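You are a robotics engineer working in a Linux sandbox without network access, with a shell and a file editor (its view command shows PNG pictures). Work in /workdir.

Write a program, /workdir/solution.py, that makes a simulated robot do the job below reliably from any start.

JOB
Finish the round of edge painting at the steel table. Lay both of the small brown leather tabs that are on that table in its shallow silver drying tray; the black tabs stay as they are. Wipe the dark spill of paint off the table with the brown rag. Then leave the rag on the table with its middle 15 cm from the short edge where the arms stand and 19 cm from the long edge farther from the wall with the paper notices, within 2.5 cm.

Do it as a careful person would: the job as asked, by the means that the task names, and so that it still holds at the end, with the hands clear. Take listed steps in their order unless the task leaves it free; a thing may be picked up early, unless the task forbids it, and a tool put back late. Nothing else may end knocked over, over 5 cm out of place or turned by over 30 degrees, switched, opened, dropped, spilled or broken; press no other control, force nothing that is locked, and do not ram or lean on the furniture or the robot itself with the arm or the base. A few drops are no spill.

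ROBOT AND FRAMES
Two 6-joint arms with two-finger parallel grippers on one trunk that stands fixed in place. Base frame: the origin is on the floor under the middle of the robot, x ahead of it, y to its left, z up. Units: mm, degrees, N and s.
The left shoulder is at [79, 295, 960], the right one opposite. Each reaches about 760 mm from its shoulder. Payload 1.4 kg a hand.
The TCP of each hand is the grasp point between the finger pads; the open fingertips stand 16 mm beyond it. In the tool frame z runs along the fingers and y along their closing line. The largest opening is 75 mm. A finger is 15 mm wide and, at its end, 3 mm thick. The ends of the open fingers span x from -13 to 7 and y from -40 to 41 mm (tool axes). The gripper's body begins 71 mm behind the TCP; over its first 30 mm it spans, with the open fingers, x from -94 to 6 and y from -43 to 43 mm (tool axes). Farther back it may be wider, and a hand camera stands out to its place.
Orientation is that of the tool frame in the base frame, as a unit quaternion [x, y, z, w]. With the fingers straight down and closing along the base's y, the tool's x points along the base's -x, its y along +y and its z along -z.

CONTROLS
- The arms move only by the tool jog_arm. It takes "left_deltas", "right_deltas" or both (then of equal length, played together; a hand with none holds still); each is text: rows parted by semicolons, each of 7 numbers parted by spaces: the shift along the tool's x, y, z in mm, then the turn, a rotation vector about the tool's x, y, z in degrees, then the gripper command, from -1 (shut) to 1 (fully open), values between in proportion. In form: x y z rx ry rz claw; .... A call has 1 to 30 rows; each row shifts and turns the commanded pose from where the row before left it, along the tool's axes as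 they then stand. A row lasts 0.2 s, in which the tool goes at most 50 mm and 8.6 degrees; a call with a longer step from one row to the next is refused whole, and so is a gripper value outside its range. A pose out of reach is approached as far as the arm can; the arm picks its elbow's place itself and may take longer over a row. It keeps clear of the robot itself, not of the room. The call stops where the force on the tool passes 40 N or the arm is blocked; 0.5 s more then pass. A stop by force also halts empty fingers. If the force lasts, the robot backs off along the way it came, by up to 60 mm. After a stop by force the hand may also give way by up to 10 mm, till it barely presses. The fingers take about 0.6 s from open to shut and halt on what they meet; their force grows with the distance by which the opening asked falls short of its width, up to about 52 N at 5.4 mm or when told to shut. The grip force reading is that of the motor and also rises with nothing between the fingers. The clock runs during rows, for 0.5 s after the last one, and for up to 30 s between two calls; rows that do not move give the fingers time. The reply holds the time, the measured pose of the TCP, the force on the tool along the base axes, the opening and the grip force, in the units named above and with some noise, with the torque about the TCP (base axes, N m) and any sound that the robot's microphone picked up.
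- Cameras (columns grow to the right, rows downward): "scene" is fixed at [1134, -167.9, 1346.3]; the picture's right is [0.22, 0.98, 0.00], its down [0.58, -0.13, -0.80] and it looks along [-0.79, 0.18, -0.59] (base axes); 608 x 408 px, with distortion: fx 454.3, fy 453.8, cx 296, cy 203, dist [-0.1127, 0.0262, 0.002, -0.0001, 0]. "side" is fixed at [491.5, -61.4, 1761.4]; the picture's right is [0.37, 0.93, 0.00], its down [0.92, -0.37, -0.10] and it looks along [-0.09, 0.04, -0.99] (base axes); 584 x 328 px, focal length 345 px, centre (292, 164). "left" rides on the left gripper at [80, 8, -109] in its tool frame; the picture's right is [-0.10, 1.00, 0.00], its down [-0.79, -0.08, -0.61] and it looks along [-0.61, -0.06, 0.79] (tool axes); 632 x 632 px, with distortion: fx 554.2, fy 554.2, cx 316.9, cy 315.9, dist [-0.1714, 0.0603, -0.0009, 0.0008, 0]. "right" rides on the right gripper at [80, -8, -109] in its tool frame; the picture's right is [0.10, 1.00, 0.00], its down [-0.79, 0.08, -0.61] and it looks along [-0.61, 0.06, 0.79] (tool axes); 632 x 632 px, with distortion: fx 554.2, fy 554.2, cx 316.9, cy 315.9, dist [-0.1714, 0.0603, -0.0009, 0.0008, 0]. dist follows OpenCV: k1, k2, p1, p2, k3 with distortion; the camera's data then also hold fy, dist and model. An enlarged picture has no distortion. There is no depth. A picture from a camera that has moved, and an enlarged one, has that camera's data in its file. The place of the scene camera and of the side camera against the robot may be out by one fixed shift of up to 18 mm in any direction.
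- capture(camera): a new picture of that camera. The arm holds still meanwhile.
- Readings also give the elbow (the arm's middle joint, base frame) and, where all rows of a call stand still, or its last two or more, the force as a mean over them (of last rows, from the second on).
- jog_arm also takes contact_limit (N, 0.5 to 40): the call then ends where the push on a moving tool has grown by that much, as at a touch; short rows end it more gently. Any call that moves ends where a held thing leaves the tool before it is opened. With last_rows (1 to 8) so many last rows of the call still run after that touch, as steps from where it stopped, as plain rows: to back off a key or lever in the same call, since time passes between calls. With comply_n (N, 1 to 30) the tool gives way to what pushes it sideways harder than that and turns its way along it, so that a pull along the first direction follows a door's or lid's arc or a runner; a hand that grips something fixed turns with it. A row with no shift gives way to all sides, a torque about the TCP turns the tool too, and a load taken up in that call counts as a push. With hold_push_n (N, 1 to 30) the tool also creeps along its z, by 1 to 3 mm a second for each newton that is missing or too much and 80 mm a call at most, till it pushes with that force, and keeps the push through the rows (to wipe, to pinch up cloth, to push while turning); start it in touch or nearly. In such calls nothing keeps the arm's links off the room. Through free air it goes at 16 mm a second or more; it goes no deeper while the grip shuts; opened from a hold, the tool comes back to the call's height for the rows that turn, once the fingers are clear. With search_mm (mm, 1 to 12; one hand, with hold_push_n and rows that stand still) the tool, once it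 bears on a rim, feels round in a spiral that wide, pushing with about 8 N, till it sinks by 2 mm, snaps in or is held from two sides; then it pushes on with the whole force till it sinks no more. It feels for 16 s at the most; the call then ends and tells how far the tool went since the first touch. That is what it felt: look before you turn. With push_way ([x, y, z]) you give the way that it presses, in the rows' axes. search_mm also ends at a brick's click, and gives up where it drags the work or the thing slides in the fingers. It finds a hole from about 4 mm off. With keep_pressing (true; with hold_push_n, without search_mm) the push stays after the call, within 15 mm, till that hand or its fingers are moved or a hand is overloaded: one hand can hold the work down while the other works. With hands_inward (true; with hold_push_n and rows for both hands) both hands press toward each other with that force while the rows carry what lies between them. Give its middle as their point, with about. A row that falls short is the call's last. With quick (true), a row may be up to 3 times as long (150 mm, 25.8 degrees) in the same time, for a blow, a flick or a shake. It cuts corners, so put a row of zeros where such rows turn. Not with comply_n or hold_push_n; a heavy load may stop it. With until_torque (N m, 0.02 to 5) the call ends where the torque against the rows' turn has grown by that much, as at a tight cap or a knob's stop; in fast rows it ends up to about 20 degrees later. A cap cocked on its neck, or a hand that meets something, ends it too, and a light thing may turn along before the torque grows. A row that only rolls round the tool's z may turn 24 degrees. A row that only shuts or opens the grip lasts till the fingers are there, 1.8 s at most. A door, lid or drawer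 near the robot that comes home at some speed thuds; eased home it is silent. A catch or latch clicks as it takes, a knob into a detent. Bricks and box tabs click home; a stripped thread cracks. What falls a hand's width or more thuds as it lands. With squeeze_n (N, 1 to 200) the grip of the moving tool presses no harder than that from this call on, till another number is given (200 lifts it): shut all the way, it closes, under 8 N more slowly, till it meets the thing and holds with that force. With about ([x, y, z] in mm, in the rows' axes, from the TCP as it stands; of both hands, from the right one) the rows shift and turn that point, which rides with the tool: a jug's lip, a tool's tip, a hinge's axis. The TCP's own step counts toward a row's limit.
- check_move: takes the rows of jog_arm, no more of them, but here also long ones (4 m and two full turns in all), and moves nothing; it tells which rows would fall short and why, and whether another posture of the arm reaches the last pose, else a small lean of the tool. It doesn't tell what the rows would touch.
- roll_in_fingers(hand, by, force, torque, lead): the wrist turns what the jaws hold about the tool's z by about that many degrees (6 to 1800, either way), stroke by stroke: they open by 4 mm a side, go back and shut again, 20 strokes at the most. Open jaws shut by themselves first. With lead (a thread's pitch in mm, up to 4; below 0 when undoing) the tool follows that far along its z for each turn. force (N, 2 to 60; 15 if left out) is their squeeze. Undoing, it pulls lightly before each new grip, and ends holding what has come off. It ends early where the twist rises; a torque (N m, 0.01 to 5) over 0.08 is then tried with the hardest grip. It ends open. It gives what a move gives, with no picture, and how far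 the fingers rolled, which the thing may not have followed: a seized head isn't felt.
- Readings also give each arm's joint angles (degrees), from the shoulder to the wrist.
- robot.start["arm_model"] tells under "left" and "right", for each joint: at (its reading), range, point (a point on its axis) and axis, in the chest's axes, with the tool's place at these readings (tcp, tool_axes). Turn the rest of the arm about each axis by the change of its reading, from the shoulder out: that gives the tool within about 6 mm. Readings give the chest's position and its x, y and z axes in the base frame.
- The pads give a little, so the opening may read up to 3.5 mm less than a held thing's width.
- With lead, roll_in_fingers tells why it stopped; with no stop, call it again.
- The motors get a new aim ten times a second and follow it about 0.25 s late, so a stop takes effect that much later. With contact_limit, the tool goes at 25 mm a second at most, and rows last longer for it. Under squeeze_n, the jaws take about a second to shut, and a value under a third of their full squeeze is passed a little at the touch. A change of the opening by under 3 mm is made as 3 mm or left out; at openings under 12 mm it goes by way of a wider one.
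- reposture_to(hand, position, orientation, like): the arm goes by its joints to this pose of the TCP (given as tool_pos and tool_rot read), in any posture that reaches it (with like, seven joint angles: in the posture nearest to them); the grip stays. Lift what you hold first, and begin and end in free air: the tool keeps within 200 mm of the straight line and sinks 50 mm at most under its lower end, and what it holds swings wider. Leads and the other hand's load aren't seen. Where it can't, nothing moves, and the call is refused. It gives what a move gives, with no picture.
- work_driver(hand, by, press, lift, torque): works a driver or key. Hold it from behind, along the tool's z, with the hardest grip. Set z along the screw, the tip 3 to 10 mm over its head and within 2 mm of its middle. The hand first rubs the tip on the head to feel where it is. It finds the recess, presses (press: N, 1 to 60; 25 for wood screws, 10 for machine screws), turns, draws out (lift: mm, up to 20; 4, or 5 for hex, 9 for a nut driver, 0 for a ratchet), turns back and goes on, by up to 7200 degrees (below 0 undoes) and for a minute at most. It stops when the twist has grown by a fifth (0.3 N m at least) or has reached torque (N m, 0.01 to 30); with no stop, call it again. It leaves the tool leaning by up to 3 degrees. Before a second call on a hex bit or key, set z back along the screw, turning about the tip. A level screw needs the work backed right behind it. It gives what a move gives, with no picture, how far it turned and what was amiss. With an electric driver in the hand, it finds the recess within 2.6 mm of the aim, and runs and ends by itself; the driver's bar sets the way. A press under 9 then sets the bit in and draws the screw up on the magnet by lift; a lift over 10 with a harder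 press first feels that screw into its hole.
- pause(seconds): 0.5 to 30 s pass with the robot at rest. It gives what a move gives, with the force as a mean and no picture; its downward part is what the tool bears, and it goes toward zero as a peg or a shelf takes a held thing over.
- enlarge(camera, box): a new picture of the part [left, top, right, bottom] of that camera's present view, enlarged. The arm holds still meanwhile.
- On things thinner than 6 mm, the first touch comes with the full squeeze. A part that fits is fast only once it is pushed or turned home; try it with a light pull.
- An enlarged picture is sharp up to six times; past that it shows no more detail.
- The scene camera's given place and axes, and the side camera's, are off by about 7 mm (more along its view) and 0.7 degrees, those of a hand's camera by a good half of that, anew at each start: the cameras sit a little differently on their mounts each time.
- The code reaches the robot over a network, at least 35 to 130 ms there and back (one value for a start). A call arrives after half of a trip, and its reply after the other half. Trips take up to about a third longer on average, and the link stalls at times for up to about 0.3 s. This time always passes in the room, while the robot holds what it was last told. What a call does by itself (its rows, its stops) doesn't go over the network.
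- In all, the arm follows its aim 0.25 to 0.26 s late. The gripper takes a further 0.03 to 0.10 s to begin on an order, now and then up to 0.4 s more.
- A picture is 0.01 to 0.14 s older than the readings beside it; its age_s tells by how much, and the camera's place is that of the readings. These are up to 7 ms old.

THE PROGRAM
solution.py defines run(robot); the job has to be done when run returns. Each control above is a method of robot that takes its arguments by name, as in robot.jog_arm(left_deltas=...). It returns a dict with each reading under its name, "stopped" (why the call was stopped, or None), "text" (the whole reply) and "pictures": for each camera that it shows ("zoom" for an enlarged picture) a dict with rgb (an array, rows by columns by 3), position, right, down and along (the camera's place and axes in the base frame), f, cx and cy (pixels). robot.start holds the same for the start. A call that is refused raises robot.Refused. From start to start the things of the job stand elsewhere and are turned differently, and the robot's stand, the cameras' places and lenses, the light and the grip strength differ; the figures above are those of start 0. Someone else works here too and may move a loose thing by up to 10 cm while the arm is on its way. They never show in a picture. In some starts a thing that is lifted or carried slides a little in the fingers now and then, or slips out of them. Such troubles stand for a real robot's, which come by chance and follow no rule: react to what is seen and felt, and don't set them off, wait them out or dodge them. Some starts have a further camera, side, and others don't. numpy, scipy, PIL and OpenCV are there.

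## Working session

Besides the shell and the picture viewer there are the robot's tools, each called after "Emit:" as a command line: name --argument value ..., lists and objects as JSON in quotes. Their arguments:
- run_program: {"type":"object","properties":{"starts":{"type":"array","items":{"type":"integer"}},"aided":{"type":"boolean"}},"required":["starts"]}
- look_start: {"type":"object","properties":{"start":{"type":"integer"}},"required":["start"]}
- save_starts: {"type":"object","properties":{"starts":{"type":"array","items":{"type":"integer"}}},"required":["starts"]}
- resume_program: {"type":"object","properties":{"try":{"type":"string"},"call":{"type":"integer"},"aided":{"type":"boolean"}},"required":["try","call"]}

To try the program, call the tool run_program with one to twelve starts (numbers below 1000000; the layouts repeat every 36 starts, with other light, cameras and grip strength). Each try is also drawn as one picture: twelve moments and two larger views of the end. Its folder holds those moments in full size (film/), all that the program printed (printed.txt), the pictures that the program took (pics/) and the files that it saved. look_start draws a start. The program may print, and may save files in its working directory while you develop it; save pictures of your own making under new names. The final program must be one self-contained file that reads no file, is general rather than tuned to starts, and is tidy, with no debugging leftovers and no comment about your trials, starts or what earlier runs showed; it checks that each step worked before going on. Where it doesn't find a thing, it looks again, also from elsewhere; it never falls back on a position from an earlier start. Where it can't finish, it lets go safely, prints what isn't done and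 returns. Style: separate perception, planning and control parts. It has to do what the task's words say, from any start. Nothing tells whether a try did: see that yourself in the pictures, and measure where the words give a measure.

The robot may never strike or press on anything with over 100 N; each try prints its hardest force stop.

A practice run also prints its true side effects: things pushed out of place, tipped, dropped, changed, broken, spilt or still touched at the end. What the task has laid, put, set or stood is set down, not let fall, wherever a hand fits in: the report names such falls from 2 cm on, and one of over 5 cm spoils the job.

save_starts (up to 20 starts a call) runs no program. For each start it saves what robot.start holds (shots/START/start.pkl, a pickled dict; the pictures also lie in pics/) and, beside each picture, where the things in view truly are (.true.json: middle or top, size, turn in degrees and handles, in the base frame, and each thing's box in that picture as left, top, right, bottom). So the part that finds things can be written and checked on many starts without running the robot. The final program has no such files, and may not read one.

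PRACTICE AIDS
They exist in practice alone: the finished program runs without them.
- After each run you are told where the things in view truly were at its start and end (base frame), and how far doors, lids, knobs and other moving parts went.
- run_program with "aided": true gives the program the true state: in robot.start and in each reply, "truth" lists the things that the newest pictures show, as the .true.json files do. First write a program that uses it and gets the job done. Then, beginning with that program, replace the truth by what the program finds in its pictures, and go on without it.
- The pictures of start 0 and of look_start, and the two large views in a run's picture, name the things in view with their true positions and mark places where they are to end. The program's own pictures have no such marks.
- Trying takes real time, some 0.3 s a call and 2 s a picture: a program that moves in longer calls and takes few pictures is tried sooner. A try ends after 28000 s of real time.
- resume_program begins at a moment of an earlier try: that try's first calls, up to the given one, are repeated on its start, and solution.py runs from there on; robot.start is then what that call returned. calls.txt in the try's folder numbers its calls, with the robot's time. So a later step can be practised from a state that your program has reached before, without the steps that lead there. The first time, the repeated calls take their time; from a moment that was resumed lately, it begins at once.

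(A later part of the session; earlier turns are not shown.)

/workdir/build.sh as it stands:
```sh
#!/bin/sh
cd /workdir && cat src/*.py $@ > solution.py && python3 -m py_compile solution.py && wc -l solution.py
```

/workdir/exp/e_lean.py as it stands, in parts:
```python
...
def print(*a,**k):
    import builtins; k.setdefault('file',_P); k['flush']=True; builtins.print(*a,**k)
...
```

```bash
cd /workdir; cat src/b_see.py
```

```text
# ---------------------------------------------------------------- perception

@dataclass
class Flat:
    """A flat thing: the middle of its top, and its axes (x lengthwise, z out of the top)."""
    middle: np.ndarray
    axes: Rotation

    @property
    def normal(self):
        return self.axes.apply(UP)

    def to_base(self, points):
        points = np.asarray(points, float)
        return self.middle + points @ self.axes.as_matrix().T[:points.shape[-1]]

    def to_own(self, points):
        return (np.asarray(points, float) - self.middle) @ self.axes.as_matrix()


def level_at(middle, yaw=0.0):
    return Flat(np.asarray(middle, float), turn(UP, yaw))


class View:
    """A picture with the camera that took it."""

    def __init__(self, picture, offset=0.0, cast=None, hidden=()):
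        self.rgb = picture["rgb"].astype(np.float32)
        self.origin = np.asarray(picture["position"], float) + offset
        self.axes = np.array([picture["right"], picture["down"], picture["along"]], float)
        self.focal = np.array([picture["f"], picture.get("fy", picture["f"])], float)
        self.centre = np.array([picture["cx"], picture["cy"]], float)
        self.dist = np.asarray(picture.get("dist", np.zeros(5)), float)
        self.size = np.array(self.rgb.shape[1::-1])
        logs = np.log(cv2.GaussianBlur(self.rgb, (0, 0), 1.0) + 4)
        tint = logs[..., :2] - logs[..., 1:]
        self.grey = self.rgb.mean(axis=2)
        if cast is None:
            neutral = (self.grey > 40) & (self.grey < 230) & (np.abs(tint).max(axis=2) < 0.15)
            cast = np.median(tint[neutral], axis=0) if neutral.any() else np.zeros(2)
        self.cast = cast
        self.red, self.yellow = np.float32(np.moveaxis(tint - cast, 2, 0))
        self.free = np.ones(self.grey.shape, np.uint8)
        for body in hidden:
            cv2.fillConvexPoly(self.free, cv2.convexHull(np.int32(self.project(body))), 0)

    def project(self, points):
        seen = (np.asarray(points, float) - self.origin) @ self.axes.T
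        depth = np.maximum(seen[..., 2], 1e-3)
        x, y = seen[..., 0] / depth, seen[..., 1] / depth
        k1, k2, p1, p2, k3 = self.dist
        r2 = np.minimum(x * x + y * y, 1.2)
        gain = 1 + r2 * (k1 + r2 * (k2 + r2 * k3))
        bent = np.stack([x * gain + 2 * p1 * x * y + p2 * (r2 + 2 * x * x),
                         y * gain + p1 * (r2 + 2 * y * y) + 2 * p2 * x * y], axis=-1)
        return np.clip(bent * self.focal + self.centre, -5000, 5000)

    def rays(self, pixels):
        bent = (np.asarray(pixels, float).reshape(-1, 1, 2) - self.centre) / self.focal
        flat = cv2.undistortPoints(bent, np.eye(3), self.dist).reshape(-1, 2)
        return np.c_[flat, np.ones(len(flat))] @ self.axes

    def on_level(self, pixels, z):
        rays = self.rays(pixels)
        return self.origin + rays * (z - self.origin[2]) / np.minimum(rays[:, 2:], -1e-3)

    def from_above(self, plane, half, step, *layers):
        """A square of the plane, rows along its x, columns along its y: what is in sight, then the layers."""
        ticks = np.arange(-half, half + step / 2, step)
        pixels = np.float32(self.project(plane.to_base(np.stack(np.meshgrid(ticks, ticks, indexing="ij"), -1))))
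        in_sight = cv2.remap(self.free, pixels, None, cv2.INTER_NEAREST)
        maps = [cv2.remap(layer, pixels, None, cv2.INTER_LINEAR, borderMode=cv2.BORDER_REPLICATE)
                for layer in layers]
        return (cv2.erode(in_sight, np.ones((5, 5), np.uint8)) > 0, *maps)

    def box_round(self, point, radius):
        """The square of the picture that holds a ball round the point."""
        half = np.clip(radius * self.focal[0] / np.linalg.norm(point - self.origin),
                       self.size[0] / 12, self.size.min() / 2)
        middle = np.clip(self.project(point), half, self.size - half)
        return [int(v) for v in (*(middle - half), *(middle + half))]


def drift_between(before, after):
    """By how many pixels the picture of a hand's camera has shifted, in its part that the fingers leave free."""
    strips = [view.grey[:view.size[1] // 3].copy() for view in (before, after)]
    return np.hypot(*cv2.phaseCorrelate(*strips, cv2.createHanningWindow(strips[0].shape[::-1], cv2.CV_32F))[0])


def hand_bodies(gap):
    """Corners of the fingers and of the gripper's body, in the tool frame."""
    finger = np.array([[7, -1, 17], [7, 5, 17], [-8, -1, 17], [-14, -1, 8], [7, 10, -10],
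                       [0, 30, -55], [0, 30, -75], [-60, -1, -60], [0, -1, -75]]) + [0, gap / 2, 0]
    body = [[x, y, z] for x in (8, -94) for y in (-75, 75) for z in (-62, -90)]
    return [finger, finger * [1, -1, 1], np.array(body)]


def measure_camera_offset(view, pos, rot, gap):
    """How far a hand's camera sits from its given place (tool axes), told by the fingertips; or None."""
    logs = np.log(cv2.GaussianBlur(view.rgb.max(axis=2), (0, 0), 0.8) + 10)
    tips, pixels = [], []
    for side in (-1, 1):
        corners = pos + rot.apply((FINGER_OUTLINE + [0, gap / 2, 0]) * [1, side, 1])
        drawn = view.project(corners)
        run = np.r_[0, np.cumsum(np.linalg.norm(np.diff(drawn, axis=0), axis=1))]
        ticks = np.arange(0, run[-1], 1.5)
        line = np.c_[np.interp(ticks, run, drawn[:, 0]), np.interp(ticks, run, drawn[:, 1])]
        out = side * np.gradient(line, axis=0)[:, ::-1] * [1, -1]
        out *= 1.2 / np.linalg.norm(out, axis=1, keepdims=True)
        weight = 1.0 + 3.0 * (np.abs(ticks - run[3]) < 7)
        shift = np.zeros(2)
        for span, step in ((40, 1.0), (1, 0.2)):
            shifts = shift + np.stack(np.meshgrid(*[np.arange(-span, span + step / 2, step)] * 2), -1).reshape(-1, 1, 2)
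            outer, inner = (cv2.remap(logs, np.float32(line + shifts + way), None, cv2.INTER_LINEAR)
                            for way in (out, -out))
            match = np.tanh((outer - inner) / 0.3) @ weight / weight.sum()
            shift = shifts[np.argmax(match), 0]
        if match.max() < 0.7:
            return None
        tips.append(corners[3])
        pixels.append(drawn[3] + shift)
    fit = least_squares(lambda v: (view.project(np.array(tips) - rot.apply(v)) - pixels).ravel(), np.zeros(3))
    return fit.x if np.abs(fit.fun).max() < 2.0 and np.linalg.norm(fit.x) < 18 else None


def brown_patches(view, z=TABLE_Z + TAB_SIZE[2], least_red=0.28):
    """Rough poses of the patches that have the brown tabs' colour and about their size."""
    mask = np.uint8((view.red > 0.8 * least_red) & (view.yellow > 0.25 * least_red))
    for outline in cv2.findContours(mask, cv2.RETR_EXTERNAL, cv2.CHAIN_APPROX_NONE)[0]:
        if len(outline) < 10:
            continue
        moments = cv2.moments(np.float32(view.on_level(outline, z)[:, :2]))
        if not 60 < moments["m00"] < 1200:
            continue
        inside = cv2.drawContours(np.zeros_like(mask), [outline], 0, 1, -1) > 0
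        red, yellow = np.median(view.red[inside]), np.median(view.yellow[inside])
        if red > least_red and 0.35 * red < yellow < 1.05 * red:
            yaw = np.degrees(np.arctan2(2 * moments["mu11"], moments["mu20"] - moments["mu02"])) / 2
            middle = [moments["m10"] / moments["m00"], moments["m01"] / moments["m00"], z]
            yield level_at(middle, yaw)


def standing_tabs(view):
    """The brown tabs that stand on a long edge, told by their lit tan rims.

    Each is given as if it lay flat at half its height, so that a pinch by the sides takes it by its faces.
    """
    z = TABLE_Z + TAB_SIZE[1] / 2
    rim = np.uint8((view.red > 0.155) & (view.yellow > np.maximum(1.05 * view.red, 0.19)))
    width = max(int(view.focal[0] / (view.origin[2] - z)), 1)
    rim = cv2.morphologyEx(rim, cv2.MORPH_OPEN, cv2.getStructuringElement(cv2.MORPH_ELLIPSE, (width, width)))
    for outline in cv2.findContours(rim, cv2.RETR_EXTERNAL, cv2.CHAIN_APPROX_NONE)[0]:
        middle, sides, angle = cv2.minAreaRect(np.float32(view.on_level(outline, z)[:, :2]))
        if 22 < max(sides) < 42 and min(sides) < 7:
            inside = cv2.drawContours(np.zeros_like(rim), [outline], 0, 1, -1) > 0
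            if np.percentile(view.grey[inside], 70) > 85:
                yield level_at([*middle, z], angle + 90 * (sides[1] > sides[0]))


def tab_patches(view):
    """Rough poses of all that may be a brown tab, lying or standing."""
    lying = list(brown_patches(view))
    return lying + [tab for tab in standing_tabs(view) if all(apart(tab.middle, other.middle) > 14 for other in lying)]


def is_brown_at(view, place):
    """Whether a brown tab's face or edge shows at a place."""
    column, row = np.int32(view.project(place))
    return np.percentile((view.red + view.yellow)[row - 8:row + 9, column - 8:column + 9], 85) > 0.2


def off_outline(points, length, width, radius):
    """Signed distance from a rounded rectangle."""
    over = np.abs(points) - [length / 2 - radius, width / 2 - radius]
    return np.linalg.norm(np.maximum(over, 0), axis=-1) + np.minimum(over.max(axis=-1), 0) - radius


def outline_points(length, width, radius, count):
    """Points along a rounded rectangle, with their outward normals."""
    ways = np.array([heading(a)[:2] for a in np.arange(count) * 360 / count]) * [length, width]
    points = ways / 2
    for _ in range(4):
        out = np.sign(points) * np.maximum(np.abs(points) - [length / 2 - radius, width / 2 - radius], 0)
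        out /= np.linalg.norm(out, axis=1, keepdims=True)
        points = points - out * off_outline(points, length, width, radius)[:, None]
    return points, out


def face_border(view, tones, tab, span):
    """Pixels where, going outward near the expected outline, the colour of a tab's top has fallen to half."""
    points, out = outline_points(*TAB_FACE, 120)
    ticks = np.arange(-span - 0.5, span, 0.03)
    probes = view.project(tab.to_base(points[:, None] + ticks[:, None] * out[:, None]))
    across = cv2.remap(tones, np.float32(probes), None, cv2.INTER_LINEAR)
    inside = across[:, :16].mean(axis=1, keepdims=True)
    ended = (across < inside / 2).any(axis=2)
    found = np.flatnonzero(ended.any(axis=1) & (inside[:, 0] > [8, 2]).all(axis=1))
    return probes[found, ended[found].argmax(axis=1)]


def nearest_patch(view, place, reach):
    """The brown patch within reach of a place, else a tab's rim, else a patch that a sheen makes paler; or None."""
    for kind in (brown_patches(view, place[2]), standing_tabs(view), brown_patches(view, place[2], least_red=0.17)):
        patches = [patch for patch in kind if apart(patch.middle, place) < reach]
        if patches:
            return min(patches, key=lambda patch: apart(patch.middle, place))
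    return None


def off_face(tab, view, rays):
    """How far outside the outline of a tab's face the rays meet its plane, as the camera sees it."""
    eye, ways = tab.to_own(view.origin), rays @ tab.axes.as_matrix()
    points = (eye - ways * eye[2] / np.minimum(ways[:, 2:], -0.05))[:, :2]
    off = off_outline(points, *TAB_FACE)
    out = np.c_[[off_outline(points + way, *TAB_FACE) - off for way in np.eye(2) * 0.01]].T / 0.01
    return off * np.sqrt(np.maximum(1 - (out @ eye[:2] / np.linalg.norm(eye)) ** 2, 0.02))


def adjust_tab(tab, view, pixels, slack, same_slope=False):
    """The pose near the given one whose outline best meets the pixels, and how far each of them is off then."""
    rays = view.rays(pixels)

    def pose(v):
        return Flat(tab.middle + v[:3], tab.axes * turn(UP * v[3] if same_slope else v[3:], 1.0))

    fit = least_squares(lambda v: off_face(pose(v), view, rays), np.zeros(4 if same_slope else 6),
                        loss="cauchy", f_scale=slack, max_nfev=40)
    return pose(fit.x), np.abs(fit.fun)


def turned_like(guess, tab):
    """The same tab, with its lengthwise axis pointing the way that of the guess does."""
    flipped = (guess.axes.inv() * tab.axes).as_matrix()[0, 0] < 0
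    return Flat(tab.middle, tab.axes * turn(UP, 180 * flipped))


def fit_tab(view, guess, same_slope):
    """The pose of the brown tab at about the guess, from its known outline in an enlarged picture; or None.

    Where the slope is taken over from the guess, part of the tab may be hidden. Else it may lie at any slope.
    """
    r, g, b = cv2.split(cv2.GaussianBlur(view.rgb, (0, 0), 1.5))
    r, b = r * np.exp(-view.cast[0]), b * np.exp(view.cast[1])
    tones = np.float32(np.dstack([r - b, (r + b) / 2 - g]))     # the second tells the face from its tan bevel
    brown = (view.red > 0.14) & (view.yellow > 0.04)
    core = brown & (np.linalg.norm(np.indices(brown.shape).T - view.project(guess.middle)[::-1], axis=2).T < 60)
    if not core.any():
        return None
    face = np.uint8(brown & (tones > np.median(tones[core], axis=0) / 2).all(axis=2))
    contours = cv2.findContours(cv2.morphologyEx(face, cv2.MORPH_OPEN, np.ones((5, 5), np.uint8)),
                                cv2.RETR_EXTERNAL, cv2.CHAIN_APPROX_NONE)[0]
    contours = [contour[:, 0] for contour in contours if len(contour) > 120]
    if not contours:
        return None
    pixels = min(contours, key=lambda contour: np.linalg.norm(contour.mean(axis=0) - view.project(guess.middle)))
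    pixels = pixels[::len(pixels) // 60]
    starts = [guess]
    if not same_slope:
        starts += [Flat(guess.middle, guess.axes * turn(heading(way), 45)) for way in range(0, 360, 90)]
    fits = []
    for start in starts:
        tab, _ = adjust_tab(start, view, pixels, 1.0, same_slope)
        for span in (2.5, 1.2, 0.7):
            border = face_border(view, tones, tab, span)
            if len(border) < 50:
                break
            tab, off = adjust_tab(tab, view, border, span / 8, same_slope)
        else:
            if np.sum(off < 0.2) > (70 if same_slope else 90) and tab.normal[2] > -0.2:
                fits.append((np.minimum(off, 0.2).mean() - 0.002 * len(off) - 0.01 * tab.normal[2], tab))
    return min(fits, key=lambda fit: fit[0])[1] if fits else None


class Clearance:
    """The distance, round a tab, to the nearest outline of anything else."""
    HALF, STEP = 36.0, 0.25

    def __init__(self, view, tab):
        logs = np.log(cv2.GaussianBlur(view.grey, (0, 0), 1.0) + 10)
        in_sight, logs = view.from_above(tab, self.HALF, self.STEP, logs)
        fine, coarse = (np.hypot(*np.gradient(cv2.GaussianBlur(logs, (0, 0), s / self.STEP), self.STEP))
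                        for s in (0.15, 1.0))
        own = off_outline(np.moveaxis(np.indices(logs.shape), 0, 2) * self.STEP - self.HALF, *TAB_FACE) < 2.0
        self.edges = (fine - coarse > 0.08) & in_sight & ~own
        self.distance = cv2.distanceTransform(np.uint8(~self.edges), cv2.DIST_L2, 5) * self.STEP

    def least(self, points):
        return map_coordinates(self.distance, (points.T + self.HALF) / self.STEP, order=1, mode="nearest").min()


class Box:
    """The paint box, as seen from above."""

    def __init__(self, points):
        hull = ConvexHull(points[:, :2])
        self.sides, self.area = hull.equations, hull.volume
        self.middle = np.r_[points[:, :2].mean(axis=0), TABLE_Z]

    def distance(self, points):
        return (points[..., :2] @ self.sides[:, :2].T + self.sides[:, 2]).max(axis=-1)


def find_box(view):
    """The largest pink patch of about the paint box's size; or None."""
    step = 2.0
    plane = level_at(WORK_AREA + BOX_HEIGHT * UP)
    in_sight, red, yellow = view.from_above(plane, WORK_RADIUS, step, view.red, view.yellow)
    pink = np.uint8(in_sight & (red > 0.4) & (yellow < -0.1))
    pink = cv2.morphologyEx(pink, cv2.MORPH_OPEN, np.ones((2, 2), np.uint8))
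    count, labels = cv2.connectedComponents(cv2.dilate(pink, np.ones((9, 9), np.uint8)))
    patches = [np.argwhere((labels == k) & (pink > 0)) * step - WORK_RADIUS for k in range(1, count)]
    boxes = [Box(plane.to_base(patch)) for patch in patches if len(patch) > 500]
    return max((box for box in boxes if 9000 < box.area < 40000), key=lambda box: box.area, default=None)


def find_tray(view, near, reach, in_part=False):
    """The tray's rim within reach of a place: a bright, even field with straight edges on all sides; or None.

    With in_part, the best match is taken even where much of it is out of sight.
    """
    step = 2.0
    half = reach + np.linalg.norm(TRAY_SIZE[:2]) / 2
    along, across = np.int32(TRAY_SIZE[:2] / 2 / step - 1)
    logs = np.log(cv2.GaussianBlur(view.grey, (0, 0), 0.8) + 20)
    dark = np.log(0.48 * np.percentile(view.grey, 95) + 20)
    best, unseen = (0.25, 0.3) if in_part else (0.65, 0.0)     # the least score, and that of what is out of sight
    tray = None
    for yaw in range(-90, 90, 3):
        plane = level_at([near[0], near[1], TABLE_Z + TRAY_SIZE[2]], yaw)
        in_sight, field = view.from_above(plane, half, step, logs)
        dx, dy = (np.abs(slope) for slope in np.gradient(field))
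        seen = np.float32(in_sight)

        def mean(values, size):
            return (cv2.blur(np.float32(values) * seen, size) + 0.05 * unseen) / (cv2.blur(seen, size) + 0.05)

        ends = mean(cv2.dilate(np.uint8(dx > 0.04 + 3 * dy), np.ones((5, 1), np.uint8)), (2 * across - 12, 1))
        flanks = mean(cv2.dilate(np.uint8(dy > 0.04 + 3 * dx), np.ones((1, 5), np.uint8)), (1, 2 * along - 12))
        sides = np.sort([np.roll(ends, along, 0), np.roll(ends, -along, 0),
                         np.roll(flanks, across, 1), np.roll(flanks, -across, 1)], axis=0)
        clutter = mean((dx + dy > 0.05) | (field < dark), (2 * across - 16, 2 * along - 16))
        score = cv2.GaussianBlur(np.float32(sides.mean(axis=0) + sides[0] / 2 - 2 * clutter), (0, 0), 1.0)
        offsets = np.moveaxis(np.indices(score.shape), 0, 2) * step - half
        score[np.linalg.norm(offsets, axis=2) > reach] = 0
        if score.max() > best:
            best, tray = score.max(), Flat(plane.to_base(offsets.reshape(-1, 2)[score.argmax()]), plane.axes)
    return tray


def lies_in(tray, place):
    return np.all(np.abs(tray.to_own(place)[:2]) < TRAY_SIZE[:2] / 2 - 4)


@dataclass
class Rag:
    middle: np.ndarray
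    outline: np.ndarray
    area: float
    whole: bool         # nothing of it is hidden or cut off

    def depth_at(self, place):
        """How far a place lies inside the outline."""
        return cv2.pointPolygonTest(np.float32(self.outline[:, :2]), (float(place[0]), float(place[1])), True)


def find_rag(view, near, reach):
    """The largest dull brown patch of a rag's size within reach of a place; or None."""
    step, half = 2.0, reach + 130.0
    plane = level_at([near[0], near[1], TABLE_Z + RAG_HEIGHT])
    in_sight, red, yellow, grey = view.from_above(plane, half, step, view.red, view.yellow, view.grey)
    disc = cv2.getStructuringElement(cv2.MORPH_ELLIPSE, (13, 13))
    mask = np.uint8(in_sight & (red > 0.075) & (red < 0.4) & (grey < 190))
    mask = cv2.morphologyEx(cv2.morphologyEx(mask, cv2.MORPH_CLOSE, np.ones((3, 3), np.uint8)), cv2.MORPH_OPEN, disc)
    rags = []
    for outline in cv2.findContours(mask, cv2.RETR_EXTERNAL, cv2.CHAIN_APPROX_NONE)[0]:
        inside = cv2.drawContours(np.zeros_like(mask), [outline], 0, 1, -1)
        area = inside.sum() * step ** 2
        middle = plane.to_base(np.argwhere(inside).mean(axis=0) * step - half)
        dull = np.median(yellow[inside > 0]) < 0.6 * np.median(red[inside > 0]) < 0.17
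        if dull and 4000 < area < 45000 and apart(middle, near) < reach:
            whole = in_sight[cv2.dilate(inside, np.ones((5, 5), np.uint8)) > 0].all()
            rags.append(Rag(middle, plane.to_base(outline[:, 0, ::-1] * step - half), area, whole))
    return max(rags, key=lambda rag: rag.area, default=None)


def find_table_edge(view, rag, way):
    """The distance from the rag's middle to the first long straight edge at about that bearing; or None."""
    step, half = 1.5, 480.0
    plane = level_at([rag.middle[0], rag.middle[1], TABLE_Z], way)
    in_sight, logs = view.from_above(plane, half, step, np.log(cv2.GaussianBlur(view.grey, (0, 0), 0.8) + 20))
    outline = np.int32((plane.to_own(rag.outline)[:, 1::-1] + half) / step)
    bare = cv2.erode(cv2.fillPoly(np.uint8(in_sight), [outline], 0), np.ones((13, 13), np.uint8)) > 0
    across, along = (np.abs(slope) for slope in np.gradient(cv2.GaussianBlur(logs, (0, 0), sigmaX=5.0, sigmaY=0.8)))
    crest = (across >= np.roll(across, 1, 0)) & (across > np.roll(across, -1, 0))
    out, side = (np.argwhere(bare & crest & (across > 0.008 + 5 * along)) * step - half).T
    ahead = (out > 0) & (np.abs(side) < 260)
    out, side = out[ahead], side[ahead]
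    slants = np.radians(np.arange(-7, 7.1, 0.25))
    votes = np.array([np.histogram(out * np.cos(a) + side * np.sin(a), np.arange(0, half, step))[0] for a in slants])
    length = cv2.blur(np.float32(votes), (2, 1)) * 2 * step
    enough = np.flatnonzero(length.max(axis=0) > 150)
    if not len(enough):
        return None
    return (enough[0] + length[:, enough[0]:enough[0] + 6].max(axis=0).argmax()) * step


def rag_to_edges(view, near):
    """The distances from the rag's middle to the table's edges that this picture tells, by the edge's bearing."""
    rag = find_rag(view, near, 180)
    if rag is None or not rag.whole:
        return {}
    distances = {way: find_table_edge(view, rag, way) for way in RAG_PLACE}
    return {way: distance for way, distance in distances.items() if distance is not None}


@dataclass
class Spill:
    middle: np.ndarray
    outline: np.ndarray
    evidence: float


def step_outward(logs, points, ways):
    """The sudden part of the rise in brightness at these points of a map, along these ways."""
    def at(distance):
        return map_coordinates(logs, np.moveaxis(points + distance * ways, -1, 0), order=1, mode="nearest")

    return 1.5 * (at(1.5) - at(-1.5)) - 0.5 * (at(4.5) - at(-4.5))


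def trace_rim(logs, centre):
    """The smooth loop round a centre along which it gets sharply brighter outward, and the share of it that does."""
    ways, radii = np.array([heading(a)[:2] for a in range(0, 360, 4)]), np.arange(12.0, 56.0)
    gain = np.tanh(step_outward(logs, centre + radii[:, None, None] * ways, ways).T / 0.05)
    bend = 0.1 * (radii - radii[:, None]) ** 2
    total, sources = np.zeros(len(radii)), []
    for row in np.tile(gain, (3, 1)):
        sources.append((total - bend).argmax(axis=1))
        total = (total - bend).max(axis=1) + row
    track = [total.argmax()]
    for source in sources[:0:-1]:
        track.append(source[track[-1]])
    track = np.array(track[::-1][len(ways):2 * len(ways)])
    return centre + radii[track, None] * ways, np.mean(gain[np.arange(len(ways)), track] > 0.45)


def find_spill(view, near, reach):
    """A puddle: a dark, sharply rimmed patch on the bare steel, with no hard edges in it or about it; or None."""
    half = reach + 70.0
    plane = level_at([near[0], near[1], TABLE_Z])
    in_sight, logs, red = view.from_above(plane, half, 1.0, np.log(view.grey + 20), view.red)
    fine, coarse = (np.hypot(*np.gradient(cv2.GaussianBlur(logs, (0, 0), s))) for s in (1.0, 3.0))
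    foreign = cv2.morphologyEx(np.uint8(~in_sight | (np.abs(red) > 0.08)), cv2.MORPH_OPEN, np.ones((5, 5), np.uint8))
    edges = np.uint8(fine - coarse > 0.008) & (1 - cv2.dilate(foreign, np.ones((13, 13), np.uint8)))
    edges = cv2.morphologyEx(edges, cv2.MORPH_CLOSE, np.ones((5, 5), np.uint8))
    hard = (fine - coarse > 0.05) | (foreign > 0)
    spills = []
    for contour in cv2.findContours(edges, cv2.RETR_EXTERNAL, cv2.CHAIN_APPROX_NONE)[0]:
        (column, row), sides, _ = cv2.minAreaRect(contour)
        if min(sides) < 22 or max(sides) > 120 or np.hypot(row - half, column - half) > reach:
            continue
        line, rimmed = trace_rim(cv2.GaussianBlur(logs, (0, 0), 0.7), np.array([row, column]))
        inside = cv2.fillPoly(np.zeros_like(edges), [np.int32(line[:, ::-1] + 0.5)], 1)
        from_rim = cv2.distanceTransform(1 - inside, cv2.DIST_L2, 3) + cv2.distanceTransform(inside, cv2.DIST_L2, 3)
        about = (from_rim > 4) & ((inside > 0) | (from_rim < 10))
        if inside.sum() > 900:
            spills.append(Spill(plane.to_base(np.argwhere(inside).mean(axis=0) - half), plane.to_base(line - half),
                                rimmed - 3 * hard[about].mean()))
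    return max(spills, key=lambda spill: spill.evidence, default=None)


def stain_left(view, spill):
    """The step in brightness across the spill's former outline, as a share; None where that is out of sight."""
    half = 90.0
    plane = level_at(spill.middle)
    in_sight, logs, red = view.from_above(plane, half, 1.0, np.log(view.grey + 20), view.red)
    bare = cv2.erode(np.uint8(in_sight & (np.abs(cv2.blur(red, (3, 3))) < 0.08)), np.ones((13, 13), np.uint8))
    line = plane.to_own(spill.outline)[:, :2]
    line = line[map_coordinates(bare, (line + half).T, order=0) > 0]
    if len(line) < 0.7 * len(spill.outline):
        return None
    shifts = np.stack(np.meshgrid(*[np.arange(-8, 9)] * 2), -1).reshape(-1, 1, 2)
    steps = step_outward(cv2.GaussianBlur(logs, (0, 0), 0.7), line + half + shifts,
                         line / np.linalg.norm(line, axis=1, keepdims=True))
    return np.median(steps, axis=1).max()
```

```bash
cd /workdir; ./build.sh; awk 'length>120' solution.py | wc -l; grep -n -i -E "open\(|truth|pickle|start [0-9]|trial|debug|earlier" solution.py; python3 -m pyflakes solution.py 2>&1 | head; sed -n '/^# -* *control/,+0p;/^# -*/p' solution.py | head; cp solution.py exp/final_062.py
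```

```text
1337 solution.py
0
python3.13: No module named pyflakes
# ---------------------------------------------------------------- perception
# ------------------------------------------------------------------ planning
# ------------------------------------------------------------------- control
# ------------------------------------------------------------------- control
```

```bash
cd /workdir; grep -n -A3 -E "^# -+ " solution.py | cut -c1-130; python3 - <<'E'
print([ (s, s%36) for s in range(7001,7001+12*37*3,37*3)])
print([ (s, s%36) for s in range(8003,8003+12*37*3,37*3)])
E
```

```text
64:# ---------------------------------------------------------------- perception
65-
66-@dataclass
67-class Flat:
--
552:# ------------------------------------------------------------------ planning
553-
554-FINGERS_DOWN = Rotation.from_quat([0, 1, 0, 0])
555-LEANS = (0, 6, 12, 18, 24, 30, 36)
--
722:# ------------------------------------------------------------------- control
723-
724-class Camera:
725-    """A fixed camera. Its offset is a correction of its given place."""
[(7001, 17), (7112, 20), (7223, 23), (7334, 26), (7445, 29), (7556, 32), (7667, 35), (7778, 2), (7889, 5), (8000, 8), (8111, 11), (8222, 14)]
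[(8003, 11), (8114, 14), (8225, 17), (8336, 20), (8447, 23), (8558, 26), (8669, 29), (8780, 32), (8891, 35), (9002, 2), (9113, 5), (9224, 8)]
```

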